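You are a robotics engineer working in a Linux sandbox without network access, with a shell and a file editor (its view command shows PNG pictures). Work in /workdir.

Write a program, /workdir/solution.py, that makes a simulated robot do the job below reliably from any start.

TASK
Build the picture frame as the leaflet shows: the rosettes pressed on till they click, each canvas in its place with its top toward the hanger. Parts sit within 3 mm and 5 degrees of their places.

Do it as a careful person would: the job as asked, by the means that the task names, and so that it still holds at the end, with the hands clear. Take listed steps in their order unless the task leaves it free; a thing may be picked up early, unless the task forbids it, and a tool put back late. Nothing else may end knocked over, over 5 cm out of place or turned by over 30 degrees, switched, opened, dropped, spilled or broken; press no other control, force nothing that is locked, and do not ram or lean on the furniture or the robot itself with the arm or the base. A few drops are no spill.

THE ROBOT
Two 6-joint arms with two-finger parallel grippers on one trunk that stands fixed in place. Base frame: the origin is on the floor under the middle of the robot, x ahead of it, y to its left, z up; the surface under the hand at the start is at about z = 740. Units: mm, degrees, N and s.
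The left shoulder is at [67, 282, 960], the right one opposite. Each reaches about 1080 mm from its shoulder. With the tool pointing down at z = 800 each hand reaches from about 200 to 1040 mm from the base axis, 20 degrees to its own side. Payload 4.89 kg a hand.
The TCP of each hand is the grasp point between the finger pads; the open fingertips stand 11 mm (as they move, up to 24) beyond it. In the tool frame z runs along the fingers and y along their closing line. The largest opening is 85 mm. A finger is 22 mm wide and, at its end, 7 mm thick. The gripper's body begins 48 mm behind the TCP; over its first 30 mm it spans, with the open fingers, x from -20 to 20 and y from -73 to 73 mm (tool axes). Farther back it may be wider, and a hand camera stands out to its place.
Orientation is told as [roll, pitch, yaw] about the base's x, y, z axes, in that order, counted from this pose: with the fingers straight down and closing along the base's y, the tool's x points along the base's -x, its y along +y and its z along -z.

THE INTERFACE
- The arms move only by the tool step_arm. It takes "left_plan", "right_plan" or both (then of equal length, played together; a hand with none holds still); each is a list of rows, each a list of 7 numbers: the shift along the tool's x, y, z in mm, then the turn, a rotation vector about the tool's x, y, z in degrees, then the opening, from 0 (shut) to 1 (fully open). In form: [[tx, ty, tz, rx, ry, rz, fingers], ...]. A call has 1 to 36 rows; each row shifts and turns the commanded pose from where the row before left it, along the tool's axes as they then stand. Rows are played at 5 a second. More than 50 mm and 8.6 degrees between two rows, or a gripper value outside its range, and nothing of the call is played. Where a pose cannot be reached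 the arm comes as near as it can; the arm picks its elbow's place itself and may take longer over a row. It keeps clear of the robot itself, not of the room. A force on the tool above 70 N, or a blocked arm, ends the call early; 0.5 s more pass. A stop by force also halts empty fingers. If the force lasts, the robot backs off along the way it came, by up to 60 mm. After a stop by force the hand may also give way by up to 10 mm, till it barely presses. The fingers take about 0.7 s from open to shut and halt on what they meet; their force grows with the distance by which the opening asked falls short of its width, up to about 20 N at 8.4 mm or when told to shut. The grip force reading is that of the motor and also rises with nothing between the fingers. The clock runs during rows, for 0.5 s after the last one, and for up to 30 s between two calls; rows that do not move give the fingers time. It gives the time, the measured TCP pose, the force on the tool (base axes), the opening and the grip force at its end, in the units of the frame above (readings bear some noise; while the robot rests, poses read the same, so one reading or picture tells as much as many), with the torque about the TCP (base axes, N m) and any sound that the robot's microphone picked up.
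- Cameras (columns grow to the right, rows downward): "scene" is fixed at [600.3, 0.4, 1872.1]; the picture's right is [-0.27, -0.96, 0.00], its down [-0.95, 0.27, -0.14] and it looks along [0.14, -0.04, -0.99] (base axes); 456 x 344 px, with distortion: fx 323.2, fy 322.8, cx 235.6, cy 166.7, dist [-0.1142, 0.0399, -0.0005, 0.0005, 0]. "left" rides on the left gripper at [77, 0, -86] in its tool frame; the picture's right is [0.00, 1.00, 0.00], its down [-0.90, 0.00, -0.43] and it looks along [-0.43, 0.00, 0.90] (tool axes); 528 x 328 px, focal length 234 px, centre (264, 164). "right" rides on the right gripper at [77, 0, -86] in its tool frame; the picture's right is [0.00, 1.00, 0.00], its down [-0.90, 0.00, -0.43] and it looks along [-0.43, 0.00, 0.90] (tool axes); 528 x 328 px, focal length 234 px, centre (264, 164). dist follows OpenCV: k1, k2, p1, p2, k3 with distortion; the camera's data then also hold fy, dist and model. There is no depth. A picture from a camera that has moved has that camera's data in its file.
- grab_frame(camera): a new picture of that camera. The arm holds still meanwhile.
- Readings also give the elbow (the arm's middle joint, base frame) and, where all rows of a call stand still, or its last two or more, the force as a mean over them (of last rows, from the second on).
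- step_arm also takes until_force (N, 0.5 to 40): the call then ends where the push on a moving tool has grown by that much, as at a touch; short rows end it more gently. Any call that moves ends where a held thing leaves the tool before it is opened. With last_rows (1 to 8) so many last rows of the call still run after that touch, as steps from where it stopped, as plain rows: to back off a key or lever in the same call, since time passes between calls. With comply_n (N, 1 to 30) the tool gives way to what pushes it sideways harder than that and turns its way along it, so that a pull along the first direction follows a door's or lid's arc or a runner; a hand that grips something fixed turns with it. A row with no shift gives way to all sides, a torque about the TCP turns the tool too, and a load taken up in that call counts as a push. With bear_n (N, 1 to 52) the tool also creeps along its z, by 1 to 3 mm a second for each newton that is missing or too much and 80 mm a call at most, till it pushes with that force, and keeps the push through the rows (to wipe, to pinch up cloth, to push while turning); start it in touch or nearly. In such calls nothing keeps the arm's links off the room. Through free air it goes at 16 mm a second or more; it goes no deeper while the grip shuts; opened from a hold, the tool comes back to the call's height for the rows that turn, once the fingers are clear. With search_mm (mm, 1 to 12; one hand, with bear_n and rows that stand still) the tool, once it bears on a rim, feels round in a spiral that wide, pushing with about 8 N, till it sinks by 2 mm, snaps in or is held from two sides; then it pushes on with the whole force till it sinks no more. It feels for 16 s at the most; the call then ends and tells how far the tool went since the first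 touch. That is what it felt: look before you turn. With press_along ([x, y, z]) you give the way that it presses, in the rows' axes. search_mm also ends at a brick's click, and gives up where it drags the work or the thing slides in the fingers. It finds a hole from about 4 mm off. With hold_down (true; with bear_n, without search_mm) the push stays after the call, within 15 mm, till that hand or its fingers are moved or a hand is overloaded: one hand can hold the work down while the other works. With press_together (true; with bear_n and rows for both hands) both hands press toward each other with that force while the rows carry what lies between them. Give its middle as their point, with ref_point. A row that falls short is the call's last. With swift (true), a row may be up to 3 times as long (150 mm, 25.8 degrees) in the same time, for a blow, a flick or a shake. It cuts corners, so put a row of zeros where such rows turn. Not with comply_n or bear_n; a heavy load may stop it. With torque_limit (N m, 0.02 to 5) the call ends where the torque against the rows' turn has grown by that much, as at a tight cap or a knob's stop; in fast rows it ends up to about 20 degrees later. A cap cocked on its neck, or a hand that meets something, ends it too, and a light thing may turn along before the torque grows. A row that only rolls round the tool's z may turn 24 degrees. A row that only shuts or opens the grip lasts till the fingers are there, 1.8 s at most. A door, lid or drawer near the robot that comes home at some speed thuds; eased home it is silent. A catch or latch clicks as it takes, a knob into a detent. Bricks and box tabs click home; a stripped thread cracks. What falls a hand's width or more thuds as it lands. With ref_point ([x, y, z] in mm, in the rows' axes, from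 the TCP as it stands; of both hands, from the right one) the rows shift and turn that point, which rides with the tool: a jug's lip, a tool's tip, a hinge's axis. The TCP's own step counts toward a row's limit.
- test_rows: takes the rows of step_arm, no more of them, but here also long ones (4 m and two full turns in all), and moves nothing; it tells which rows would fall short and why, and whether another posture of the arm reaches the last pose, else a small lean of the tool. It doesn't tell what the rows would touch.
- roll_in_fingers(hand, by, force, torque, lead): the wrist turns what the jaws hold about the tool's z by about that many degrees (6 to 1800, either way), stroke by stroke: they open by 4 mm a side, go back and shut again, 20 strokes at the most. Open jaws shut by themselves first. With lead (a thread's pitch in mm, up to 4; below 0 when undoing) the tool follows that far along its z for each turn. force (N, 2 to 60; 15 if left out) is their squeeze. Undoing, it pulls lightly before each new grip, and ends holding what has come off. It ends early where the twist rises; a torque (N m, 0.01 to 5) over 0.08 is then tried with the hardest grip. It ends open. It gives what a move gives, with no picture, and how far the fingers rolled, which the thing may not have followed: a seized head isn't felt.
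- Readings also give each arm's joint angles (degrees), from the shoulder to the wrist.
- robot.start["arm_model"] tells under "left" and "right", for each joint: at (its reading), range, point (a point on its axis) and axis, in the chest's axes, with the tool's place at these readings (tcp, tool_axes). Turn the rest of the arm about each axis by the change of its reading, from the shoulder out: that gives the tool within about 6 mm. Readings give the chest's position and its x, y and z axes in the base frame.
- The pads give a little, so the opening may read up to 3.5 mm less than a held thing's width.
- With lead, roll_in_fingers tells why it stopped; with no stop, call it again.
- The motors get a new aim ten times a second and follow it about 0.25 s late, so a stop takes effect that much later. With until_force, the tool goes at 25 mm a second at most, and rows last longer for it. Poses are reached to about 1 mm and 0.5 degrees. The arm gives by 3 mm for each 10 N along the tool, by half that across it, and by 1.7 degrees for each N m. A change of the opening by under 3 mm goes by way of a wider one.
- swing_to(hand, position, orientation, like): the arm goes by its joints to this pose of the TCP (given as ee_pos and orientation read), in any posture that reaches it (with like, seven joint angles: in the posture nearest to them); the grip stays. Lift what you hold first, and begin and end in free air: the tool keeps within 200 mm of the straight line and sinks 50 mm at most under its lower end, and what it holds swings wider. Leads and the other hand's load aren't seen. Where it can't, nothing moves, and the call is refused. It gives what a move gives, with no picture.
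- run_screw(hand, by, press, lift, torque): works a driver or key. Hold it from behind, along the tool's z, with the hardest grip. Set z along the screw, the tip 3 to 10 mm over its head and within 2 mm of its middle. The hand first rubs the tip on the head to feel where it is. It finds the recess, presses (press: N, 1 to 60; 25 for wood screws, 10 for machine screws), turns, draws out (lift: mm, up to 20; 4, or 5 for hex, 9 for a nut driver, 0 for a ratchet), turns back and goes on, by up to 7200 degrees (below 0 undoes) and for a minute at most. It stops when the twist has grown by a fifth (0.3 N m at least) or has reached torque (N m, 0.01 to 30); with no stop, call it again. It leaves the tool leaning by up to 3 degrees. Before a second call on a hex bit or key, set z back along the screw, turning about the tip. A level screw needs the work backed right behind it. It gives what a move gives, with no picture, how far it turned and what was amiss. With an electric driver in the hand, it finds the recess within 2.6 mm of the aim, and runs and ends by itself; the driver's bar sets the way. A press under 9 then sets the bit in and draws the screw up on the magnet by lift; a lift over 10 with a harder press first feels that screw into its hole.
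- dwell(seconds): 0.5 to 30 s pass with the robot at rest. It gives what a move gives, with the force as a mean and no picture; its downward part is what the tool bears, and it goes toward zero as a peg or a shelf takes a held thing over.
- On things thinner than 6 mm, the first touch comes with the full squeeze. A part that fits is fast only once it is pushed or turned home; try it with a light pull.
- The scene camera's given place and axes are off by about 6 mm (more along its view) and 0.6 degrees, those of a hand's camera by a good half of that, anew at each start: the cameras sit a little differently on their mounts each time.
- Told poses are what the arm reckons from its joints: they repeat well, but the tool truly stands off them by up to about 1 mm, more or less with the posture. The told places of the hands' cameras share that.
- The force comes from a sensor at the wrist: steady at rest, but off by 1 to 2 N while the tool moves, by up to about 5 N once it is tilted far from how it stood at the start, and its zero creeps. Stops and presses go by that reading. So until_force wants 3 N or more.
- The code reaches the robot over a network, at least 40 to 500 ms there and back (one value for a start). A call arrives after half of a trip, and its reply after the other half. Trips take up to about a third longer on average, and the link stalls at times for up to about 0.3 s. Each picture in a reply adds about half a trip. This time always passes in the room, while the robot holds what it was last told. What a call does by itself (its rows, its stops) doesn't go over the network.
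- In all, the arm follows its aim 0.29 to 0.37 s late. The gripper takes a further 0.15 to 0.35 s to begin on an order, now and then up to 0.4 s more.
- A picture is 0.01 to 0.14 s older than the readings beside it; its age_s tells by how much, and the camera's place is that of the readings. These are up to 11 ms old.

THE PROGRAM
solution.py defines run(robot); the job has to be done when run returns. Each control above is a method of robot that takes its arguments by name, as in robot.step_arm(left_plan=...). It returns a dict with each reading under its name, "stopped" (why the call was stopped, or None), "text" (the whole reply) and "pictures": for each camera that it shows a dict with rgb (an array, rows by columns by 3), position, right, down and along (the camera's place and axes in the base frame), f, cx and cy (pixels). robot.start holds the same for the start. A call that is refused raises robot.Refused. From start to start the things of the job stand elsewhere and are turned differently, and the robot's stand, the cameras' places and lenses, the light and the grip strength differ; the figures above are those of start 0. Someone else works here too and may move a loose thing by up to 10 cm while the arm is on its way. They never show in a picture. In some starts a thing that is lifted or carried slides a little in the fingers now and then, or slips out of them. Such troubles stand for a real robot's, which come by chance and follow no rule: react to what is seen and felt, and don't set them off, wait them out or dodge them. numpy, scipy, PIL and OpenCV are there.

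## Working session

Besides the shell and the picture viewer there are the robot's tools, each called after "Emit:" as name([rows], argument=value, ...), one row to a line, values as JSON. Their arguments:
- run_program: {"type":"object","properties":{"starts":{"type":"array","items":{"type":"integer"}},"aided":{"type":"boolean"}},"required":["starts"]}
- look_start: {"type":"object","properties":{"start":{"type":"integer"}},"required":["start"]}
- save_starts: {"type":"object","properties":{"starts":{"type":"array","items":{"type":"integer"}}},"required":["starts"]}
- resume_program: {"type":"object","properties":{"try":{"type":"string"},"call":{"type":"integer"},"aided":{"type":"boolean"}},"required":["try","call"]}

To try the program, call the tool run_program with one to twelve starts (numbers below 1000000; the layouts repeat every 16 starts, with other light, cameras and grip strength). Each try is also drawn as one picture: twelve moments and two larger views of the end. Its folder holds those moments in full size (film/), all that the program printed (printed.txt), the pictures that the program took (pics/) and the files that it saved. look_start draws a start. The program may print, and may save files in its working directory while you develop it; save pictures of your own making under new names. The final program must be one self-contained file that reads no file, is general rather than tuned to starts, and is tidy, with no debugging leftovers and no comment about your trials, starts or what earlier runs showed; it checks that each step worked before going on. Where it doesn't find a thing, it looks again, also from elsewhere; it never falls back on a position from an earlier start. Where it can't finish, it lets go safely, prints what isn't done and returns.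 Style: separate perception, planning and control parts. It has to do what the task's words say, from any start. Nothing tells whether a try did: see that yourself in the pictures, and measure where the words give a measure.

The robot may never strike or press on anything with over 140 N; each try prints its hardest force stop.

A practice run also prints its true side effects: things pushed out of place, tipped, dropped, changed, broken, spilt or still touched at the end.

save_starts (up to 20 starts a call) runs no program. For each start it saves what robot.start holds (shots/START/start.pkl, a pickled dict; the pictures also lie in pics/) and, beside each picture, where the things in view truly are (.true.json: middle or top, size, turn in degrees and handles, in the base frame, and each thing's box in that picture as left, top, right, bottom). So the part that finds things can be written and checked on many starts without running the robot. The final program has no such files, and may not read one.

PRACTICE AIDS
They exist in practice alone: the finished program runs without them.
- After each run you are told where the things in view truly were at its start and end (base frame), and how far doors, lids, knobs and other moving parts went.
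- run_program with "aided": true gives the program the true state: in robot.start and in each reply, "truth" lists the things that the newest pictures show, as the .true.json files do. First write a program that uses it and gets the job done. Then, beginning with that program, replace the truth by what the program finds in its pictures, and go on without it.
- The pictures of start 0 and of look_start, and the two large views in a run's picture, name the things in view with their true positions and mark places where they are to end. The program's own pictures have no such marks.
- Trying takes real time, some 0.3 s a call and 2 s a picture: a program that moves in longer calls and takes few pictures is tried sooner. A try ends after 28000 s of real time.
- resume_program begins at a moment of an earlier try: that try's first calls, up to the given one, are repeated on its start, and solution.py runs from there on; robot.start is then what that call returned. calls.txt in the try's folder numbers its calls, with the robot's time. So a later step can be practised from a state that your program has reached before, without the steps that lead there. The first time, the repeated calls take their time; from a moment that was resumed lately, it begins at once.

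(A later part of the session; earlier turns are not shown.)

```bash
cd /workdir && cat src/d_planning.py
```

```text
# ======================================================================================
# Planning
# ======================================================================================

CARRY_HEIGHT = TABLE_Z + 42     # of the lowest point of a hand or its load between two places
APPROACH = 45.0                 # height of a hand over its grip before it goes down
BACK_LIMIT = 1060.0             # x up to which a travelling hand is clear of the leaflet
LEANS = np.arange(-45, 46, 7.5)
STEEP_LEANS = (-45, -50, -55)
SIDE_LEANS = (-24, -20, -16, -10, 10, 16, 20, 24)
SKEWS = (-32, -24, -16, 16, 24, 32)
FERRY_COST = 2.0
WIDE_SLACK, NARROW_SLACK = 14.0, 7.0    # by which the fingers open wider than a part that they take
RELEASE_SLACK = 3.0             # by which the fingers open to let go of a part in the frame


class Arm:
    """The reach of one arm."""
    HAND_LENGTH, WRIST_LENGTH, SIDE_OFFSET = 242.0, 99.7, 133.3
    MAX_STRETCH, MAX_ROLL, MIN_WRIST_Z = 809.0, 168.0, TABLE_Z + 85

    def __init__(self, name, start):
        self.name = name
        self.side = 1 if name == "left" else -1
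        self.base = np.array(start["chest position"]) + start["arm_model"][name]["point"][0]

    def posture(self, tools):
        """For tool poses: the span from shoulder to wrist, the last joint's angle, and the wrist's height."""
        ahead = tools[..., :3, 2]
        wrist = tools[..., :3, 3] - self.HAND_LENGTH * ahead - self.base
        heading = (np.arctan2(wrist[..., 1], wrist[..., 0])
                   + self.side * np.arcsin(self.SIDE_OFFSET / np.hypot(wrist[..., 0], wrist[..., 1])))
        normal = np.stack([-np.sin(heading), np.cos(heading), np.zeros_like(heading)], -1)
        link = np.cross(ahead, normal)
        wrist = wrist - self.WRIST_LENGTH * link / np.linalg.norm(link, axis=-1, keepdims=True)
        roll = np.arctan2((normal * tools[..., :3, 0]).sum(-1), (normal * tools[..., :3, 1]).sum(-1))
        return np.sqrt((wrist ** 2).sum(-1) - self.SIDE_OFFSET ** 2), np.degrees(roll), wrist[..., 2] + self.base[2]

    def reaches(self, tools, spare=0.0):
        stretch, roll, height = self.posture(tools)
        return ((stretch <= self.MAX_STRETCH - spare) & (abs(roll) <= self.MAX_ROLL - spare)
                & (height >= self.MIN_WRIST_Z) & (self.side * tools[..., 1, 3] > -320))

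    def works_at(self, tools, spare=0.0):
        """Whether it reaches these poses, and those from which it comes down to them."""
        return self.reaches(tools, spare) & self.reaches(raised(tools, APPROACH), spare)

    @property
    def rest(self):
        return pose((560, 560 * self.side, 1000), TOOL_DOWN)

    def viewpoint(self, target, span, yaw=0.0, pitch=0.0):
        """A tool pose whose camera looks at the target from that far, leaning as much as reach requires."""
        outward = np.cross(target - self.base, UP)
        outward /= np.linalg.norm(outward)
        for lean in np.arange(0, 46, 5):
            rotation = twist(np.r_[0, 0, 0, lean * outward])[:3, :3] @ turn("z", yaw) @ turn("y", pitch) @ TOOL_DOWN
            tool = pose(target, rotation @ CAMERA_MOUNT[:3, :3]) @ pose((0, 0, -span)) @ inverse(CAMERA_MOUNT)
            if self.reaches(tool) and apply(tool, hand_points(MAX_OPENING))[:, 2].min() > CARRY_HEIGHT - 5:
                return tool
        return None


@cache
def hand_points(gap):
    """Points on the outside of a hand with its camera, in the tool frame."""
    outline = Shape(4.0)
    for low, high in hand_boxes(gap):
        outline.block(low, high)
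    directions = np.array([d for d in itertools.product((-1, 0, 1), repeat=3) if any(d)], float)
    housing = CAMERA_MOUNT[:3, 3] + 32 * directions / np.linalg.norm(directions, axis=1, keepdims=True)
    return np.vstack([outline.edges[0], corners_of(hand_boxes(gap)), housing])


def is_clear(points, obstacles, margin):
    """Whether the points can come straight down without touching the table or a level (shape, pose)."""
    points = points[points[:, 2] < CARRY_HEIGHT]
    for shape, place in obstacles:
        local = apply(inverse(place), points)[:, None]
        low, high = shape.boxes[:, 0], shape.boxes[:, 1]
        over = ((local[..., :2] > low[:, :2] - margin) & (local[..., :2] < high[:, :2] + margin)).all(2)
        if (over & (local[..., 2] < high[:, 2] + 1)).any():
            return False
    return bool((points[:, 2] > TABLE_Z + 0.5).all())


@dataclass(eq=False)
class Grip:
    """One way to hold a part. Poses are those of the tool in the part's frame."""
    approach: np.ndarray    # as the fingers shut
    held: np.ndarray        # once the pads have set the part straight
    width: float
    cost: float
    slacks: tuple = (WIDE_SLACK, NARROW_SLACK)

    def points(self, tool, slack):
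        """The hand's outline at a tool pose, from open by slack to shut on the part."""
        return apply(tool, np.vstack([hand_points(self.width), hand_points(self.width + slack)]))


def leaning_grip(kind, shift, yaw, width, lean):
    """The tool pose that centres the pads' contact on the part, with the tool leaning about their closing line."""
    rotation = turn("y", lean) @ TOOL_DOWN
    along, up = np.meshgrid(np.linspace(-FINGER_HALF_WIDTH, FINGER_HALF_WIDTH, 45), np.linspace(0, 20, 41))
    pad = np.c_[along.ravel(), np.zeros(along.size), finger_length(width) - up.ravel()] @ rotation.T
    height = kind.tip_height - pad[:, 2].min()
    touching = pad[pad[:, 2] + height < kind.size[2]]
    return level(shift, 0, 0, yaw) @ pose((-touching[:, 0].mean(), 0, height), rotation)


@cache
def grips_for(kind):
    """The grips that are exact enough to set a part into its place, cheapest first."""
    grips = []
    for (shift, yaw, width), lean in itertools.product(kind.grips, LEANS):
        tool = leaning_grip(kind, shift, yaw, width, lean)
        sighted = all(shows_length(kind, inverse(tool) @ pose((slide, 0, 0)), width) for slide in (-3, 3))
        cost = (lean / 28) ** 2 + (shift / 70) ** 2 + 3 * (not sighted) + 0.4 * (width > 60)
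        if apply(tool, hand_points(width))[:, 2].min() > 1 and apply(tool, CAMERA_MOUNT[:3, 3])[2] > 62:
            grips.append(Grip(tool, tool, width, cost))
    return sorted(grips, key=lambda grip: grip.cost)


def steep_grips(kind):
    for (shift, yaw, width), lean in itertools.product(kind.grips, STEEP_LEANS):
        for skew in (0, kind.symmetry / 2) if kind is ROSETTE else (0,):
            tool = leaning_grip(kind, shift, yaw + skew, width, lean)
            yield Grip(tool, tool, width, 1 + (lean / 28) ** 2 + (shift / 70) ** 2)


def turned_about_tips(grip, rotation):
    tips = pose(apply(grip.held, (0, 0, finger_length(grip.width))))
    return tips @ pose(rotation=rotation) @ inverse(tips) @ grip.held


def sideways_grips(kind):
    """The tool leans to a finger's side; the pads tip the bar as they shut."""
    for grip, lean in itertools.product(grips_for(kind), SIDE_LEANS):
        tool = turned_about_tips(grip, turn("x", lean))
        tool = raised(tool, 1.0 - grip.points(tool, NARROW_SLACK)[:, 2].min())
        tips = apply(tool, [(x, y, finger_length(grip.width)) for y in (-grip.width / 2, grip.width / 2)
                            for x in (-FINGER_HALF_WIDTH, FINGER_HALF_WIDTH)])
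        if tips[:, 2].reshape(2, 2).min(1).max() < kind.size[2] - 2.8:
            yield Grip(tool, grip.held, grip.width, grip.cost + 2 + (lean / 12) ** 2, (NARROW_SLACK,))


def skew_grips(kind):
    """The tool stands askew; the pads swing the bar round on the table as they shut."""
    for grip, skew in itertools.product(grips_for(kind), SKEWS):
        angle = np.radians(abs(skew))
        slack = round(grip.width * (1 / np.cos(angle) - 1) + 2 * FINGER_HALF_WIDTH * np.tan(angle) + WIDE_SLACK)
        if grip.held[2, 2] > -0.85:
            yield Grip(turned_about_tips(grip, turn("z", skew)), grip.held, grip.width,
                       grip.cost + 5 + (skew / 15) ** 2, (slack,))


@cache
def fetching_grips_for(kind):
    """The exact grips and rougher ones that reach farther, cheapest first."""
    grips = [*grips_for(kind), *steep_grips(kind)]
    if kind.landmarks:
        grips += [*sideways_grips(kind), *skew_grips(kind)]
    return sorted(grips, key=lambda grip: grip.cost)


@dataclass(eq=False)
class Move:
    """One carry: a part goes to its slot, or to a spot from which it can be taken there."""
    arm: Arm
    part: Part
    turned: float           # by which of its symmetries the part's frame is turned for the grip
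    grip: Grip
    slack: float            # by which the fingers open wider than the part
    target: np.ndarray
    slot: Slot
    cost: float

    @property
    def source(self):
        return self.part.place @ level(0, 0, 0, self.turned)


class Layout:
    """Where everything is thought to be."""

    def __init__(self, board, table_map):
        self.board = board
        self.table_map = table_map
        self.loose = []
        self.fitted = {}    # slot: the pose of its part in the board's frame

    def walls(self, slot):
        """The slots of the fitted bars by which the slot's part has to go."""
        if slot.kind.motif:
            return [wall for wall in self.fitted
                    if wall.kind.landmarks and abs(apply(inverse(wall.seat), slot.seat[:3, 3])[1]) < 50]
        return [wall for wall in self.fitted if slot.kind is SHORT_DIVIDER and wall.kind is LONG_DIVIDER]

    def seat(self, slot):
        """Where the slot's part belongs: midway between its walls, or in their notch, as they stand."""
        shift = np.zeros(3)
        for wall in self.walls(slot):
            nearest = (apply(inverse(wall.seat), slot.seat[:3, 3])[0], 0, 0)
            offset = (apply(self.fitted[wall], nearest) - apply(wall.seat, nearest)) * (1, 1, 0)
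            across = wall.seat[:3, 1]
            shift += across * (across @ offset) / 2 if slot.kind.motif else offset
        return self.board @ pose(shift) @ slot.seat

    def frame(self, without=None):
        """The board and what is on it, as (shape, pose)."""
        return [(BOARD.shape, self.board)] + [(slot.kind.shape, self.board @ place)
                                              for slot, place in self.fitted.items() if slot is not without]

    def bodies(self, without=None):
        return self.frame() + [(part.kind.shape, part.place) for part in self.loose if part is not without]

    def near(self, place, without=None):
        return [body for body in self.bodies(without)
                if distance(body[1], place) < 230 + np.linalg.norm(body[0].corners[-1])]

    def touches_leaflet(self, points):
        return self.table_map.lookup(self.table_map.leaflet, points).any()


class Planner:
    """Chooses arms, grips and the order of the parts within a step."""

    def __init__(self, arms, layout):
        self.arms, self.layout = arms, layout

    def placings(self, slot):
        """The (arm, grip) with which a part can be set into the slot, cheapest first."""
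        seat = raised(self.layout.seat(slot), slot.kind.release_height)
        obstacles = self.layout.frame(without=slot)
        result = []
        for grip in grips_for(slot.kind):
            tool = seat @ grip.held
            arms = [arm for arm in self.arms if arm.works_at(tool, spare=3)]
            if arms and is_clear(grip.points(tool, RELEASE_SLACK), obstacles, 0.7):
                result += [(arm, grip) for arm in arms]
        return result

    def picking(self, arm, part, place, grip):
        """(turn, slack) with which the arm can take a part at that place by the grip, or None."""
        for turned in np.arange(0, 360, part.kind.symmetry):
            tool = place @ level(0, 0, 0, turned) @ grip.approach
            if not arm.works_at(tool, spare=-5 * (grip.cost > 3.5)):
                continue
            obstacles = self.layout.near(tool, without=part)
            for slack in np.minimum(grip.slacks, MAX_OPENING - grip.width):
                points = grip.points(tool, slack)
                if grip.approach is not grip.held:
                    swept = apply(tool @ inverse(grip.held), part.kind.shape.edges[0])
                    points = np.vstack([points, np.maximum(swept, (-np.inf, -np.inf, TABLE_Z + 1))])
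                if is_clear(points, obstacles, 2.0) and not self.layout.touches_leaflet(points):
                    return turned, slack
        return None

    def direct(self, part, slot, placings):
        for arm, grip in placings:
            way = self.picking(arm, part, part.place, grip)
            if way:
                cost = grip.cost + 0.3 * (way[1] < WIDE_SLACK) + distance(part.place, self.layout.seat(slot)) / 2000
                return Move(arm, part, way[0], grip, way[1], self.layout.seat(slot), slot, cost)
        return None

    def free_spots(self, part):
        """Level poses on the bare table, with room for the fingers all round."""
        table_map = self.layout.table_map
        free = table_map.top & ~table_map.covered_by(Part(BOARD, self.layout.board), 20)
        for other in self.layout.loose:
            if other is not part:
                free &= ~table_map.covered_by(other, 0)
        room = cv2.distanceTransform(free.astype(np.uint8), cv2.DIST_L2, 3) * table_map.STEP > 24
        yaws = np.arange(0, 360, 15 if part.kind is not ROSETTE else 45)
        spots = np.array([level(x, y, TABLE_Z, yaw) for x in range(660, 961, 20) for y in range(-520, 521, 20)
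                          for yaw in yaws])
        length, width, _ = part.kind.size
        outline = np.array([(x, y, 0, 1) for x in np.linspace(-length / 2, length / 2, 9)
                            for y in (-width / 2, 0, width / 2)])
        points = np.einsum("nij,kj->nki", spots, outline)
        return spots[table_map.lookup(room, points.reshape(-1, 4)).reshape(len(spots), -1).all(1)]

    def resting_spot(self, arm, kind, held, tool):
        """The free spot on which a load can be set down with the least travel, or None."""
        spots = self.free_spots(Part(kind, tool @ held))
        tools = spots @ inverse(held)
        effort = np.linalg.norm(tools[:, :3, 3] - tool[:3, 3], axis=1) - 40 * (tools[:, :3, 0] @ tool[:3, 0])
        effort[~arm.works_at(tools, spare=10)] = np.inf
        return spots[effort.argmin()] if np.isfinite(effort).any() else None

    def ferry(self, part, slot, placings):
        """A carry to a spot on the table from which the part can go to the slot."""
        spots = self.free_spots(part)
        seat = self.layout.seat(slot)
        detour = sum(np.linalg.norm(spots[:, :2, 3] - place[:2, 3], axis=1) for place in (part.place, seat))
        onward = np.full(len(spots), np.inf)
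        for arm, grip in placings[:12]:
            onward = np.minimum(onward, np.where(arm.works_at(spots @ grip.held, spare=10), grip.cost, np.inf))
        best = None
        for grip, arm in itertools.product(fetching_grips_for(part.kind), self.arms):
            floor = FERRY_COST + 0.4 * grip.cost
            if not np.isfinite(onward).any() or best and floor + onward.min() >= best.cost - 0.3:
                break
            way = self.picking(arm, part, part.place, grip)
            if way:
                costs = np.where(arm.works_at(spots @ grip.held, spare=6), floor + onward + detour / 2000, np.inf)
                if costs.min() < (best.cost if best else np.inf):
                    best = Move(arm, part, way[0], grip, way[1], spots[costs.argmin()], None, costs.min())
        return best

    def move_for(self, part, slot, placings):
        move = self.direct(part, slot, placings)
        if placings and (move is None or move.cost > FERRY_COST + placings[0][1].cost + 0.3):
            options = [option for option in (move, self.ferry(part, slot, placings)) if option]
            move = min(options, key=lambda option: option.cost, default=None)
        return move

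    def next_move(self, slots):
        """The cheapest carry of the best pairing of loose parts with these slots, and its slot."""
        parts = [part for part in self.layout.loose if any(part.kind is slot.kind for slot in slots)]
        costs, placings = np.full((len(slots), len(parts)), 1e6), [self.placings(slot) for slot in slots]
        for (i, slot), (j, part) in itertools.product(enumerate(slots), enumerate(parts)):
            if part.kind is slot.kind and placings[i]:
                move = self.direct(part, slot, placings[i])
                costs[i, j] = min(move.cost if move else np.inf, FERRY_COST + placings[i][0][1].cost + 0.5)
        for i, j in sorted(zip(*linear_sum_assignment(costs)), key=lambda pair: costs[pair]):
            move = costs[i, j] < 1e6 and self.move_for(parts[j], slots[i], placings[i])
            if move:
                return move, slots[i]
        return None, None


def yaw_and_lean(tool):
    """Splits a tool's orientation into a turn about the upright and a lean in the turned frame."""
    axis = np.cross(-UP, tool[:3, 2])
    lean = axis / (np.linalg.norm(axis) + 1e-12) * np.degrees(np.arccos(np.clip(-tool[2, 2], -1, 1)))
    yaw = yaw_of(twist(np.r_[0, 0, 0, -lean])[:3, :3] @ tool[:3, :3] @ TOOL_DOWN)
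    return yaw, turn("z", -yaw) @ lean


def route(arm, start, goal, outline):
    """Tool poses from start to goal that keep an outline (tool frame) over the parts and off the leaflet."""
    def made_safe(tool):
        points = apply(tool, outline)
        tool = pose((min(0, BACK_LIMIT - points[:, 0].max()), 0, max(0, CARRY_HEIGHT - points[:, 2].min()))) @ tool
        inward = np.r_[arm.base[:2] - tool[:2, 3], 0]
        while arm.posture(tool)[0] > arm.MAX_STRETCH + 1:
            tool = pose(3 * inward / np.linalg.norm(inward)) @ tool
        return tool

    def at_height_of(tool, other):
        return raised(tool, max(0, other[2, 3] - tool[2, 3]))

    (yaw, lean), (goal_yaw, goal_lean) = yaw_and_lean(start), yaw_and_lean(goal)
    if distance(start, goal) < 12 and np.linalg.norm(untwist(inverse(start) @ goal)[3:]) < 4:
        return [goal]
    candidates = []
    for swing in wrap(goal_yaw - yaw) + np.array([0, -360, 360]):
        count = 2 + int(max(distance(start, goal) / 35, abs(swing) / 7, np.linalg.norm(goal_lean - lean) / 7))
        tools = [made_safe(pose(start[:3, 3] + share * (goal[:3, 3] - start[:3, 3]), turn("z", yaw + share * swing))
                           @ twist(np.r_[0, 0, 0, lean + share * (goal_lean - lean)]) @ pose(rotation=TOOL_DOWN))
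                 for share in np.linspace(0, 1, count)]
        candidates.append((abs(np.unwrap(arm.posture(np.array(tools))[1], period=360)).max(), tools))
        if candidates[-1][0] < 174:
            break
    tools = min(candidates, key=lambda candidate: candidate[0])[1]
    return [at_height_of(start, tools[0]), *tools, at_height_of(goal, tools[-1]), goal]
```

```bash
cd /workdir && cat src/e_control.py src/f_job.py src/dev.py
```

```text
# ======================================================================================
# Control
# ======================================================================================

class Setback(Exception):
    """A step did not work, but the job can go on after a fresh look."""


@dataclass
class Load:
    """What a hand holds."""
    kind: Kind
    held: np.ndarray    # its pose in the tool frame
    width: float        # between the pads

    @classmethod
    def taken(cls, kind, grip, place):
        """The load once the pads have centred and straightened a part at that place in the tool frame."""
        pinched = np.array([apply(grip.held, (0, 0, finger_length(grip.width)))[0], 0, kind.size[2] / 2])
        middle = apply(place, pinched) * (1, 0, 1)
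        return cls(kind, pose(middle, grip.held[:3, :3].T) @ pose(-pinched), grip.width)

    @property
    def pinch(self):
        """The point of its underside below the pads, in its own frame."""
        return apply(inverse(self.held), (0, 0, finger_length(self.width) - 4)) * (1, 1, 0)


class Hand:
    """Moves one arm and takes the pictures of its camera."""
    ROWS_PER_CALL = 36

    def __init__(self, robot, name):
        self.robot, self.name = robot, name
        self.arm = Arm(name, robot.start)
        self.camera = Camera(CAMERA_MOUNT)
        self.reading = robot.start
        self.opening = MAX_OPENING
        self.load = None
        self.clicked = False

    @property
    def tool(self):
        angles = Rotation.from_euler("xyz", self.reading[self.name + "_orientation"], degrees=True)
        return pose(self.reading[self.name + "_ee_pos"], angles.as_matrix() @ TOOL_DOWN)

    @property
    def gap(self):
        return self.reading[self.name + "_finger_gap"]

    @property
    def force(self):
        return np.array(self.reading[self.name + "_force"])

    @property
    def outline(self):
        """Points round the hand and its load, in the tool frame."""
        if self.load is None:
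            return hand_points(round(self.opening))
        return np.vstack([hand_points(self.load.width), apply(self.load.held, self.load.kind.shape.corners)])

    @property
    def is_holding(self):
        return self.load is not None and -4 < self.gap - self.load.width < 3

    def listen(self, reply):
        self.reading = {**self.reading, **reply}
        self.clicked |= "snap" in reply["text"] or "click" in reply["text"]
        return reply

    def look(self):
        picture = self.listen(self.robot.grab_frame(camera=self.name))["pictures"][self.name]
        return View(picture, self.camera, self.tool[:3, 3], self.load.width if self.is_holding else self.gap)

    def play(self, rows, **options):
        """Plays rows of shifts and turns. Returns why they were stopped, or None."""
        plan = [[*map(float, row), self.opening / MAX_OPENING] for row in rows]
        for first in range(0, len(plan), self.ROWS_PER_CALL):
            rows_of_call = {self.name + "_plan": plan[first:first + self.ROWS_PER_CALL]}
            stopped = self.listen(self.robot.step_arm(**rows_of_call, **options))["stopped"]
            if stopped:
                return stopped
        return None

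    def follow(self, tools, stride=35.0, swing=7.0, **options):
        """Goes through the poses in rows of at most stride mm and swing degrees."""
        rows, last = [], self.tool
        for tool in tools:
            way = untwist(inverse(last) @ tool)
            count = int(np.ceil(max(np.linalg.norm(way[:3]) / stride, np.linalg.norm(way[3:]) / swing) - 1e-3))
            stops = [twist(way * i / max(count, 1)) for i in range(count + 1)]
            rows += [untwist(inverse(a) @ b) for a, b in zip(stops, stops[1:])]
            last = tool if count else last
        return self.play(rows or [np.zeros(6)], **options)

    def travel(self, goal, opening=None):
        """Goes to a pose over the parts. The fingers take the new opening on the way."""
        if opening is not None:
            self.opening = opening
        stopped = self.follow(route(self.arm, self.tool, goal, self.outline))
        if stopped:
            raise Setback(f"the {self.name} arm was stopped: {stopped}")

    def rise(self, least=0.0):
        """Goes straight up until it is over the parts."""
        height = max(least, CARRY_HEIGHT - apply(self.tool, self.outline)[:, 2].min())
        if height > 0:
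            self.follow([raised(self.tool, min(height, 5)), raised(self.tool, height)], stride=14)

    def set_opening(self, opening):
        self.opening = float(np.clip(opening, 0, MAX_OPENING))
        self.play([np.zeros(6)])

    def lower(self, height, force=4.0, stride=1.2):
        """Goes straight down to that height of the TCP. Returns whether it got there without a touch."""
        return not self.follow([raised(self.tool, height - self.tool[2, 3])], stride=stride, until_force=force)

    def bear_down(self, rows, force, **options):
        self.play(rows, bear_n=force, press_along=[float(v) for v in -self.tool[2, :3]], **options)

    def feel_for_pegs(self):
        """Bears down and feels round in a spiral until the load sinks in."""
        self.bear_down([np.zeros(6)] * 4, 10, search_mm=4)

    def rub_in(self):
        """Rubs a bar from side to side so that it drops into its groove, and leaves it midway in there."""
        places = np.array([0, 0, 1, 2, 2, 1, 0, -1, -2, -2, -1, 0, 0.9, 0.9, 0, 0])
        self.bear_down([(0, shift, 0, 0, 0, 0) for shift in np.diff(places)], 4)

    def miss(self, goal):
        """How the middle of the load stands off where it would at the goal, and its ends by its yaw."""
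        now, wanted = self.tool @ self.load.held, goal @ self.load.held
        swing = np.radians(wrap(yaw_of(now) - yaw_of(wanted)))
        return now[:3, 3] - wanted[:3, 3], abs(swing) * self.load.kind.size[0] / 2

    def settle(self, goal):
        """Works the load onto its goal. The joints stick, so each try swings those that have to move."""
        for attempt in range(7):
            shift, swing = self.miss(goal)
            tolerance = 0.4 + 0.04 * attempt
            if swing > tolerance:
                aim = self.tool @ twist(untwist(inverse(self.tool) @ goal) * 0.8)
                loosen = twist((0, 0, 0, 0, 0, 1.2))
            elif np.hypot(*shift[:2]) + swing / 2 > 1.1 * tolerance:
                aim, loosen = pose(-0.8 * shift) @ self.tool, pose()
            else:
                return
            self.follow([pose((0, 1.5, 3)) @ aim @ loosen, raised(aim, 1.5), aim])


# ======================================================================================
# The job
# ======================================================================================

SURVEY_TARGETS = ((790, 430), (790, 130), (980, 130), (980, 430))
CALIBRATION_VIEWS = ((220, 0, 0), (160, 50, 0), (160, 95, 0), (160, 135, 0), (160, 0, -30), (160, -45, 0),
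                     (160, -90, -25), (160, -135, 0))
NUDGES = ((0, 0), (0, 0), (0, 0.7), (0, -0.7), (0.8, 0), (-0.8, 0), (0.8, 0.7), (-0.8, -0.7), (-0.8, 0.7),
          (0.8, -0.7))
GOOD_SUPPORT = 0.5


class Job:
    """Looks, plans and carries until the frame is built."""

    def __init__(self, robot):
        self.hands = {name: Hand(robot, name) for name in ("left", "right")}
        self.layout = self.planner = None

    def use(self, name):
        """Returns a hand, with the other one out of its way."""
        for hand in self.hands.values():
            if hand.name != name and distance(hand.tool, hand.arm.rest) > 20:
                hand.travel(hand.arm.rest, MAX_OPENING)
        return self.hands[name]

    # ---- looking round -----------------------------------------------------------------

    def views_from(self, hand, viewpoints):
        views = []
        for tool in viewpoints:
            if tool is not None:
                hand.travel(tool, None if hand.load else MAX_OPENING)
                views.append(hand.look())
        return views

    def survey(self):
        """Pictures of the whole table."""
        views = []
        for name in self.hands:
            hand = self.use(name)
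            targets = [np.array([x, y * hand.arm.side, TABLE_Z]) for x, y in SURVEY_TARGETS]
            views += self.views_from(hand, [hand.arm.viewpoint(target, 345) for target in targets])
        return views

    def calibrate(self, name, board):
        hand = self.use(name)
        side = hand.arm.side
        target = board[:3, 3] + (-30, 50 * side, 0)
        views = self.views_from(hand, [hand.arm.viewpoint(target, span, yaw * side, pitch)
                                       for span, yaw, pitch in CALIBRATION_VIEWS])
        return calibrate(views, board), views

    def get_ready(self):
        views = self.survey()
        board = detect(TableMap(views), views, {BOARD: 1}, [])[0].place
        close_views = []
        for name in ("right", "left"):
            board, more = self.calibrate(name, board)
            close_views += more
        if hanger_side(close_views, board) < 0:
            board = board @ level(0, 0, 0, 180)
        self.layout = Layout(board, TableMap(views))
        self.planner = Planner([hand.arm for hand in self.hands.values()], self.layout)
        self.look_for_parts(views)

    def wanted(self):
        """How many parts of each kind are not known to be in the frame, in a hand or on the table."""
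        needed = [slot.kind for slot in SLOTS if slot not in self.layout.fitted]
        known = [part.kind for part in self.layout.loose + [hand.load for hand in self.hands.values() if hand.load]]
        return {kind: needed.count(kind) - known.count(kind) for kind in needed
                if needed.count(kind) > known.count(kind)}

    def look_for_parts(self, views, low=None, high=None):
        layout = self.layout
        table_map = TableMap(views) if low is None else TableMap(views, low, high)
        layout.loose += detect(table_map, views, self.wanted(), [Part(BOARD, layout.board), *layout.loose],
                               layout.table_map)

    def look_near(self, hand, place):
        """Looks for the missing parts round a place, from two sides if need be."""
        views = []
        for yaw in (0, 70 * hand.arm.side):
            views += self.views_from(hand, [hand.arm.viewpoint(np.r_[place[:2, 3], TABLE_Z], 330, yaw)])
            if views:
                self.look_for_parts(views, place[:2, 3] - 280, place[:2, 3] + 280)
            if not self.wanted():
                return

    # ---- one carry ---------------------------------------------------------------------

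    def sight_part(self, hand, part, shift):
        """Checks that a part lies where it was, and refines its place."""
        view = hand.look()
        place, support = fit_lying([view], part, self.layout.near(part.place, without=part), shift)
        if support < GOOD_SUPPORT:
            self.layout.loose.remove(part)
            raise Setback(f"the {part.kind.name} is not where it was")
        part.place = place
        if part.kind.motif:
            match, upright = motif_match(view, part.kind, place)
            if upright < -0.2:
                part.place = place @ level(0, 0, 0, 180)
                raise Setback(f"the {part.kind.name} lies the other way up")

    def pick(self, hand, move):
        part, grip = move.part, move.grip
        hand.travel(raised(move.source @ grip.approach, APPROACH), grip.width + move.slack)
        self.sight_part(hand, part, 6)
        goal = move.source @ grip.approach
        hand.follow([raised(goal, 28)], stride=10)
        hand.follow([goal], stride=5, until_force=8)
        self.sight_part(hand, part, 3)
        if abs(hand.tool[2, 3] - goal[2, 3]) > 2.5 or distance(hand.tool, move.source @ grip.approach) > 3.5:
            raise Setback(f"the fingers did not get round the {part.kind.name}")
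        hand.set_opening(0)
        hand.load = Load.taken(part.kind, grip, inverse(hand.tool) @ move.source)
        self.layout.loose.remove(part)
        if not hand.is_holding:
            hand.load = None
            hand.set_opening(grip.width + move.slack)
            raise Setback(f"the fingers missed the {part.kind.name}")
        hand.rise()

    def let_go(self, hand, slack):
        hand.set_opening(hand.load.width + slack)
        hand.load = None
        hand.rise(30)

    def sight_load(self, hand, keen=True, occluders=()):
        """Looks how the load sits in the fingers."""
        load, view = hand.load, hand.look()
        if not hand.is_holding:
            raise Setback(f"the {load.kind.name} has left the fingers")
        held, support = track_held(view, load.kind, load.held, keen, occluders)
        if support > 0.35:
            load.held = held
        return view

    def sight_frame(self, view, occluders, walls=()):
        """Refines where the frame stands, and where the given walls stand in it."""
        layout = self.layout
        loose_fits = [kind.shape for kind in CANVASES.values()]
        board, support = fit_frame([view], [body for body in layout.frame() if body[0] not in loose_fits],
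                                   occluders + [body for body in layout.frame() if body[0] in loose_fits])
        if support < 0.35:
            raise Setback("the board is not where it was")
        layout.board = board
        for wall in walls:
            place, support = fit_fitted([view], wall.kind, board @ layout.fitted[wall],
                                        occluders + layout.frame(without=wall), play=0.25)
            if support > GOOD_SUPPORT:
                layout.fitted[wall] = inverse(board) @ place

    def put_down(self, hand, spot):
        """Sets the load on the table."""
        kind = hand.load.kind
        hand.travel(raised(spot, CARRY_HEIGHT - TABLE_Z) @ inverse(hand.load.held))
        self.sight_load(hand)
        goal = spot @ inverse(hand.load.held)
        if not hand.follow([raised(goal, 25), raised(goal, 4)], stride=5, until_force=6):
            hand.lower(goal[2, 3] - 2)
        self.layout.loose.append(Part(kind, spot))
        self.let_go(hand, NARROW_SLACK)

    def height_over_seat(self, hand, slot, points=None):
        """How high the load stands over its seat, at the pads or at the highest of some of its points."""
        points = [hand.load.pinch] if points is None else points
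        height = apply(inverse(self.layout.seat(slot)) @ hand.tool @ hand.load.held, points)[:, 2].max()
        return height - slot.kind.release_height

    def set_in(self, hand, slot, goal):
        """One try to take the load down to its seat. Returns whether it is in."""
        kind = slot.kind
        entry = raised(goal, kind.entry_height + 3.5)
        if hand.follow([entry], stride=5, until_force=8):
            return False
        hand.settle(entry)
        hand.clicked = False
        hand.lower(goal[2, 3] + (kind.release_height or -2.5))
        height = self.height_over_seat(hand, slot)
        if kind in (LONG_DIVIDER, SHORT_DIVIDER):
            if 1.0 < height < 4.5 and hand.is_holding:
                hand.rub_in()
        elif not kind.motif and height > 3 and hand.is_holding:
            hand.feel_for_pegs()
        if kind is ROSETTE and not hand.clicked and self.height_over_seat(hand, slot) < 4:
            hand.lower(goal[2, 3] - 10, 25, stride=1)
        if kind is ROSETTE and hand.clicked:
            return True
        self.sight_load(hand, False, self.layout.frame())
        return (self.height_over_seat(hand, slot) < 2.3
                and self.height_over_seat(hand, slot, kind.shape.corners[::2]) < 4.5)

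    def insert(self, hand, slot):
        """Takes the load to its slot and sets it in, aiming a little aside after each miss."""
        layout = self.layout
        seat = layout.seat(slot)
        hand.travel(raised(seat, CARRY_HEIGHT - seat[2, 3]) @ inverse(hand.load.held))
        for nudge in NUDGES:
            view = self.sight_load(hand)
            self.sight_frame(view, [(slot.kind.shape, view.tool @ hand.load.held)], layout.walls(slot))
            if self.set_in(hand, slot, layout.seat(slot) @ pose((*nudge, 0)) @ inverse(hand.load.held)):
                return
            hand.rise()
        raise Setback(f"the {slot.label} does not go in")

    def verify(self, hand, slot):
        """Looks whether the part that was let go sits in its slot."""
        view, layout = hand.look(), self.layout
        self.sight_frame(view, [(slot.kind.shape, layout.seat(slot))])
        place, support = fit_fitted([view], slot.kind, layout.seat(slot), layout.frame())
        layout.fitted[slot] = inverse(layout.board) @ place

    def carry(self, move):
        hand = self.use(move.arm.name)
        self.pick(hand, move)
        if move.slot is None:
            self.put_down(hand, move.target)
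            return
        self.insert(hand, move.slot)
        self.let_go(hand, RELEASE_SLACK if move.slot.kind.motif else NARROW_SLACK)
        self.verify(hand, move.slot)

    def recover(self, hand):
        """Empties the hand and looks for what went missing."""
        place = hand.tool
        if not hand.is_holding:
            hand.load = None
        hand.rise()
        if hand.load:
            self.put_down(hand, self.planner.resting_spot(hand.arm, hand.load.kind, hand.load.held, hand.tool))
        if self.wanted():
            self.look_near(hand, place)

    def build(self):
        for step in STEPS:
            for _ in range(2 * len(step) + 4):
                slots = [slot for slot in step if slot not in self.layout.fitted]
                if not slots:
                    break
                if any(slot.kind in self.wanted() for slot in slots):
                    self.look_for_parts(self.survey())
                move, slot = self.planner.next_move(slots)
                if move is None:
                    return
                try:
                    self.carry(move)
                except Setback as setback:
                    print(setback)
                    self.recover(self.hands[move.arm.name])
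            else:
                return


def run(robot):
    job = Job(robot)
    job.get_ready()
    job.build()
    for hand in job.hands.values():
        hand.travel(hand.arm.rest, MAX_OPENING)
# ---- development aids (not part of the final program) ----
import pickle, time, os, sys, traceback
np.set_printoptions(precision=2, suppress=True, linewidth=220)
DEV = dict(n=0, calls=0, log=[], views=[], t0=time.time())
def _log(*a):
    DEV['log'].append(f"[{DEV['calls']}] " + ' '.join(str(x) for x in a))
def _mv(a, b):
    return untwist(inverse(a) @ b)
def _wrap(owner, name, after=None, before=None):
    old = owner[name] if isinstance(owner, dict) else getattr(owner, name)
    def new(*a, **k):
        s = before(*a, **k) if before else None
        r = old(*a, **k)
        if after: after(r, s, *a, **k)
        return r
    if isinstance(owner, dict): owner[name] = new
    else: setattr(owner, name, new)
class _Robot:
    def __init__(s, r): s.r = r; s.start = r.start; s.Refused = r.Refused
    def grab_frame(s, **k):
        DEV['calls'] += 1; t = time.time(); r = s.r.grab_frame(**k); DEV['tp'] = DEV.get('tp', 0) + time.time() - t
        if DEV['n'] in (0, 30): _log('   grab', list(r), r['text'][:600].replace('\n', ' | '))
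        return r
    def step_arm(s, **k):
        DEV['calls'] += 1; t = time.time(); r = s.r.step_arm(**k); DEV['ts'] = DEV.get('ts', 0) + time.time() - t
        h = 'left' if 'left_plan' in k else 'right'
        opt = {a: b for a, b in k.items() if 'plan' not in a and a != 'press_along'}
        extra = [l for l in r['text'].split('\n') if not any(l.startswith(p) for p in ('left_', 'right_', 'clock', 'chest'))]
        _log('   step', h, len(k[h + '_plan']), opt or '', 't', r['clock'], r[h + '_ee_pos'], r[h + '_orientation'], 'F', r[h + '_force'], 'M', r[h + '_moment'], 'gap', r[h + '_finger_gap'], ' | '.join(extra)[:300])
        return r
def _look(v, s, hand):
    v.n = DEV['n']; DEV['n'] += 1
    DEV['views'].append(dict(n=v.n, call=DEV['calls'], hand=hand.name, rgb=v.rgb, tool=v.tool, gap=v.gap, focal=v.focal, centre=v.centre, mount=hand.camera.mount, table=hand.camera.table_colour, fits=[]))
    _log('   look', v.n)
_wrap(Hand, 'look', _look)
_KINDS = {k.name: k for k in [BOARD] + [s.kind for s in SLOTS]}
_SHAPES = {id(k.shape): k.name for k in _KINDS.values()}
def _note(views, what, kind, before, after, support, occ=()):
    for v in views:
        DEV['views'][v.n]['fits'].append(dict(what=what, kind=kind.name, before=before, after=after, support=support, occ=[(_SHAPES[id(s)], p) for s, p in occ]))
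    _log('  ', what, kind.name, [v.n for v in views], f'sup {support:.2f}', 'moved', _mv(before, after), 'at', after[:3, 3], f'{yaw_of(after):.1f}')
G = globals()
_wrap(G, 'fit_lying', lambda r, s, views, part, occluders=(), *a, **k: _note(views, 'lying', part.kind, part.place, r[0], r[1], occluders))
_wrap(G, 'track_held', lambda r, s, view, kind, held, keen, occ=(): _note([view], 'held', kind, view.tool @ held, view.tool @ r[0], r[1], occ))
_wrap(G, 'fit_held', lambda r, s, view, kind, held, doubt, *a: _log('      try', doubt, f'{r[1]:.2f}', _mv(held, r[0])))
_wrap(G, 'fit_frame', lambda r, s, views, bodies, occ=(), *a, **k: _note(views, 'board', BOARD, bodies[0][1], r[0], r[1], list(occ) + bodies[1:]))
_wrap(G, 'fit_fitted', lambda r, s, views, kind, place, occ, play=2: _note(views, 'fitted' if play > 1 else 'wall', kind, place, r[0], r[1], occ))
_wrap(G, 'calibrate', lambda r, s, views, board: _log('calibrate', len(views), None if r is None else (r[:3, 3], yaw_of(r)), _mv(CAMERA_MOUNT, views[0].camera.mount)))
_wrap(G, 'detect', lambda r, s, *a, **k: _log('detect', [(p.kind.name, p.place[:2, 3].round().tolist(), round(yaw_of(p.place)), round(float(p.score), 2)) for p in r]))
_wrap(Hand, 'miss', lambda r, s, hand, goal: _log('   miss', r[0], f'{r[1]:.2f}'))
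_wrap(Job, 'height_over_seat', lambda r, s, *a: _log(f'   height {r:.1f}' if len(a) == 2 else f'   corner {r:.1f}'))
_wrap(G, 'motif_match', lambda r, s, view, kind, *a, **k: _log('   motif', kind.name, np.array(r)))
def _gs(g):
    y, l = yaw_and_lean(g.approach); return f"x{apply(g.held,(0,0,24))[0]:.0f} yaw{y:.0f} lean{l[1]:.0f} side{l[0]:.0f} w{g.width:.0f}"
def _state(job):
    L = job.layout
    return dict(cams={n: (h.camera.mount, 0, h.camera.table_colour, h.opening) for n, h in job.hands.items()}, board=L.board,
                loose=[(p.kind.name, p.place) for p in L.loose], fitted={SLOTS.index(s): p for s, p in L.fitted.items()})
def _carry(job, move, *a, **k):
    DEV.setdefault('states', {})[DEV['calls']] = _state(job); DEV['map'] = (job.layout.table_map.top, job.layout.table_map.leaflet)
    _log('CARRY', move.part.kind.name, move.part.place[:2, 3], move.arm.name, _gs(move.grip), 'slack', move.slack, '->', move.slot.label if move.slot else ('spot', move.target[:2, 3], round(yaw_of(move.target))), f'cost {move.cost:.2f} real {time.time()-DEV["t0"]:.0f}s')
_wrap(Job, 'carry', None, _carry)
_old_init = Setback.__init__
def _sb(self, *a): _old_init(self, *a); _log('SETBACK', *a)
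Setback.__init__ = _sb
_run = run
def run(robot):
    try:
        _run(_Robot(robot))
    except Exception:
        _log(traceback.format_exc()); print(traceback.format_exc()[-700:])
    finally:
        open('log.txt', 'w').write('\n'.join(DEV['log']) + '\n')
        pickle.dump({k: DEV.get(k) for k in ('views', 'states', 'map')}, open('dev.pkl', 'wb'))
        print('calls', DEV['calls'], 'views', DEV['n'], f'real {time.time()-DEV["t0"]:.0f}s (steps {DEV.get("ts",0):.0f} pics {DEV.get("tp",0):.0f} cpu {time.process_time():.0f})')
```

```bash
cd /workdir && cat sm.py lg.sh dv.py; python3 sm.py 012 x; ls runs/012_start17
```

```text
"""sm.py RUN : one line per carry"""
import sys,glob,re
for d in sorted(glob.glob(f'/workdir/runs/{sys.argv[1]}*')):
    print('==',d.split('/')[-1]); blocks=open(d+'/log.txt').read().split('CARRY ')
    for i,b in enumerate(blocks[1:],1):
        h=b.split('\n')[0]; m=re.match(r'(.*?) \[.*?\] (left|right) (.*?) slack \S+ -> (.*) cost',h)
        ev=[]
        for l in b.split('\n')[1:]:
            if 'search_mm' in l: ev.append('S'+(re.search(r'first touch: \[(.*?)\]',l).group(1).replace(' ','') if 'first touch: [' in l else '?'))
            if "'bear_n': 4" in l: ev.append('rub')
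            if ' corner ' in l: ev.append('c'+l.split()[-1])
            if 'snap' in l: ev.append('snap')
            if 'thud' in l: ev.append('THUD')
            if 'passed its limit' in l: ev.append('FORCE')
            if 'out of reach' in l: ev.append('REACH')
            if ' height ' in l and ev[-1:]!=['h'+l.split()[-1]]: ev.append('h'+l.split()[-1])
            if 'SETBACK' in l: ev.append('!'+l.split('SETBACK ')[1][4:40]+'!')
            if ' fitted ' in l:
                mm=re.search(r'sup (\S+) moved \[(.*?)\]',l); v=[float(x) for x in mm.group(2).split()]; ev.append(f'V{mm.group(1)}({v[0]:.1f},{v[1]:.1f},{v[2]:.1f},{v[5]:.1f})')
        sup=[float(x) for x in re.findall(r'held .*? sup (\S+)',b)]; bs=[float(x) for x in re.findall(r'board board .*? sup (\S+)',b)]; ly=[float(x) for x in re.findall(r'lying .*? sup (\S+)',b)]
        line=f"{i:2d} {m.group(1)[:13]:13s} {m.group(2)[0]} {m.group(3).replace(' side-0','').replace(' side0','').replace('yaw','y').replace('lean','l')}{' *' if 'spot' in m.group(4) else ''} m{b.count(' miss ')} sup {min(ly,default=0):.2f}/{min(sup,default=0):.2f}/{min(bs,default=0):.2f} "+' '.join(ev)
        if len(sys.argv)<3 or re.search(r' S|!|THUD|FORCE|REACH',line): print(line[:260])
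#!/bin/bash
# lg.sh RUN from to : compact log between carries
f=$(ls -d /workdir/runs/$1* | head -1)/log.txt
awk -v a=$2 -v b=${3:-$2} '/CARRY/{c++} c>=a&&c<=b' $f | grep -v "  look " | sed -E 's/(left|right) joints allow a turn[^|]*\|?//; s/stopped in row ([0-9]+) \((left|right) hand\): the force on the tool changed by as much as[^|]*/TOUCH@\1/; s/stops so far[^|]*\|?//; s/step (left|right) //; s/ +/ /g; s/, /,/g; s/.until_force.: /uf/' | cut -c1-${W:-230}
"""dv.py RUN scale cols n... : views with fitted outlines -> tmp/a.png"""
import sys,pickle,glob
from sol import *
KINDS={k.name:k for k in [BOARD]+[s.kind for s in SLOTS]}
def load(run):
    d=glob.glob(f'/workdir/runs/{run}*')[0] if not run.startswith('/') else run
    return pickle.load(open(d+'/dev.pkl','rb'))
def mkview(v,cam=None):
    w=View.__new__(View); w.tool=v['tool']; w.gap=v['gap']; w.rgb=v['rgb']; w.focal=v['focal']; w.centre=v['centre']; w.size=np.array(v['rgb'].shape[1::-1]); w.camera=cam or Camera(v['mount'],v['table']); w.n=v['n']; return w
def occ(f): return [(KINDS[n].shape,p) for n,p in f['occ']]
def draw(w,items,sc,label=''):
    im=cv2.resize(w.rgb[...,::-1],None,fx=sc,fy=sc,interpolation=cv2.INTER_CUBIC)
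    for kind,place,oc,col in items:
        pts,*_=w.visible_edges(kind.shape,place,oc)
        for u,v in (w.project(pts)+.5)*sc-.5: cv2.circle(im,(int(round(u)),int(round(v))),1 if sc>1.4 else 0,col,-1)
    cv2.putText(im,label,(4,16),0,.55,(0,0,255),2); return im
def tile(ims,cols):
    while len(ims)%cols: ims.append(ims[0]*0)
    cv2.imwrite('/workdir/tmp/a.png',np.vstack([np.hstack(ims[i:i+cols]) for i in range(0,len(ims),cols)]))
if __name__=='__main__':
    D=load(sys.argv[1]); sc=float(sys.argv[2]); ims=[]
    for a in sys.argv[4:]:
        v=D['views'][int(a.rstrip('p'))]; w=mkview(v)
        ims.append(draw(w,[] if a.endswith('p') else [(KINDS[f['kind']],f['after'],occ(f),(255,0,255) if f['what']=='board' else (255,255,0)) for f in v['fits']],sc,a))
    tile(ims,int(sys.argv[3]))
== 012_start16
calls.txt
dev.pkl
film
film.png
log.txt
pics
printed.txt
solution.pyTraceback (most recent call last):
  File "/workdir/sm.py", line 4, in <module>
    print('==',d.split('/')[-1]); blocks=open(d+'/log.txt').read().split('CARRY ')
                                         ~~~~^^^^^^^^^^^^^^
FileNotFoundError: [Errno 2] No such file or directory: '/workdir/runs/012_start16/log.txt'
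```

```bash
cd /workdir && sed -i "s|    print('==',d.split('/')\[-1\]); blocks|    if not os.path.exists(d+'/log.txt'): print('==',d,'NO LOG'); continue\n    print('==',d.split('/')[-1]); blocks|; s/import sys,glob,re/import sys,glob,re,os/" sm.py && python3 sm.py 012 x; tail -3 runs/012_start16/calls.txt; cat runs/012_start16/printed.txt
```

```text
== /workdir/runs/012_start16 NO LOG
== 012_start17
 8 rosette       r x7 y23 l-45 w22 * m0 sup 0.69/0.00/0.00 REACH !fingers did not get round the rosett!
12 long divider  r x0 y0 l0 w8 m0 sup 0.15/0.00/0.00 !long divider is not where it was!
13 long divider  r x0 y0 l0 w8 m0 sup 0.11/0.00/0.00 !long divider is not where it was!
14 long divider  r x0 y0 l0 w8 m0 sup 0.14/0.00/0.00 !long divider is not where it was!
== /workdir/runs/012_start18 NO LOG
== 012_start19
 2 long rail     l x-48 y0 l-15 w23 m4 sup 0.70/0.45/0.89 c21.3 S-2.2,-1.5,-14.2 c7.1 c0.1 c0.1 c0.7 V0.58(-0.4,-0.2,0.0,0.2)
 4 short rail    r x2 y0 l-15 w23 m1 sup 0.50/0.55/0.69 c13.6 S0.9,0.7,-12.8 c1.3 c1.8 V0.92(-0.6,0.0,0.0,-0.3)
 5 rosette       r x0 y0 l0 w22 m2 sup 0.69/0.79/0.93 c4.7 S0.0,-0.5,-0.8 snap V0.89(0.7,-0.0,0.0,0.8)
 8 rosette       l x0 y0 l0 w22 m0 sup 0.70/0.00/0.00 !left arm was stopped: stopped in row!
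== 012_start20
 3 short rail    r x0 y0 l0 w23 m1 sup 0.89/0.75/0.90 c7.5 S0.0,-0.3,-6.7 c0.3 c1.7 V0.84(-0.3,-0.2,0.0,0.2)
14 harbour canva l x0 y0 l0 w50 m0 sup 0.05/0.00/0.00 !harbour canvas is not where it was!
== 012_start21
 3 short rail    r x0 y0 l0 w23 m0 sup 0.00/0.00/0.00 !short rail is not where it was!
== 012_start22
 4 short rail    r x-18 y0 l-15 w23 m0 sup 0.02/0.00/0.00 !short rail is not where it was!
 5 short rail    l x1 y0 l-7 w23 m4 sup 0.63/0.89/0.70 c6.7 S0.1,0.5,-6.0 c0.2 c1.4 V0.82(-0.2,0.2,0.0,-0.0)
 6 rosette       r x0 y0 l0 w22 m0 sup 0.48/0.00/0.00 !rosette is not where it was!
10 rosette       r x-5 y135 l-30 w22 m1 sup 0.76/0.27/0.85 c7.2 S1.2,-3.6,-6.6 snap V0.82(-0.6,0.7,0.0,-0.0)
== /workdir/runs/012_start23 NO LOG
== 012_start24
17 sunflower can r x6 y0 l-22 w50 m0 sup 0.11/0.00/0.00 !sunflower canvas is not where it was!
18 sunflower can r x6 y0 l-22 w50 m0 sup 0.09/0.00/0.00 !sunflower canvas is not where it was!
19 sunflower can r x6 y0 l-22 w50 m0 sup 0.10/0.00/0.00 !sunflower canvas is not where it was!
20 sunflower can r x6 y0 l-22 w50 m0 sup 0.18/0.00/0.00 !sunflower canvas is not where it was!
== /workdir/runs/012_start25 NO LOG
== /workdir/runs/012_start26 NO LOG
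== 012_start31
 5 rosette       r x0 y0 l0 w22 m2 sup 0.64/0.80/0.75 c5.1 S-0.2,-0.1,-0.7 snap V0.55(0.2,0.0,0.0,-0.7)
 6 rosette       r x0 y0 l0 w22 m49 sup 0.76/0.45/0.70 REACH c6.4 S-0.4,1.9,-1.5 REACH c4.2 c4.2 REACH c4.5 S-1.0,6.0,0.2 REACH c4.6 c4.6 REACH c10.1 S0.7,-0.6,-5.6 c4.1 c4.1 REACH c4.5 S-0.1,-0.2,0.4 c4.4 c4.4 REACH c4.8 S-0.1,-0.1,0.4 c4.8 c4.8 REACH REACH R
 7 rosette       r x0 y0 l0 w22 m0 sup 0.73/0.78/0.29 !board is not where it was!
 8 rosette       r x0 y0 l0 w22 m0 sup 0.70/0.78/0.27 !board is not where it was!
 9 rosette       r x0 y0 l0 w22 m0 sup 0.82/0.79/0.27 !board is not where it was!
10 rosette       r x0 y0 l0 w22 m0 sup 0.79/0.79/0.26 !board is not where it was!
14 long divider  r x-59 y0 l-30 w8 m0 sup 0.35/0.00/0.00 !right arm was stopped: stopped in ro!
49 102.1 s grab_frame
50 106.1 s step_arm
51 106.3 s grab_frame
```

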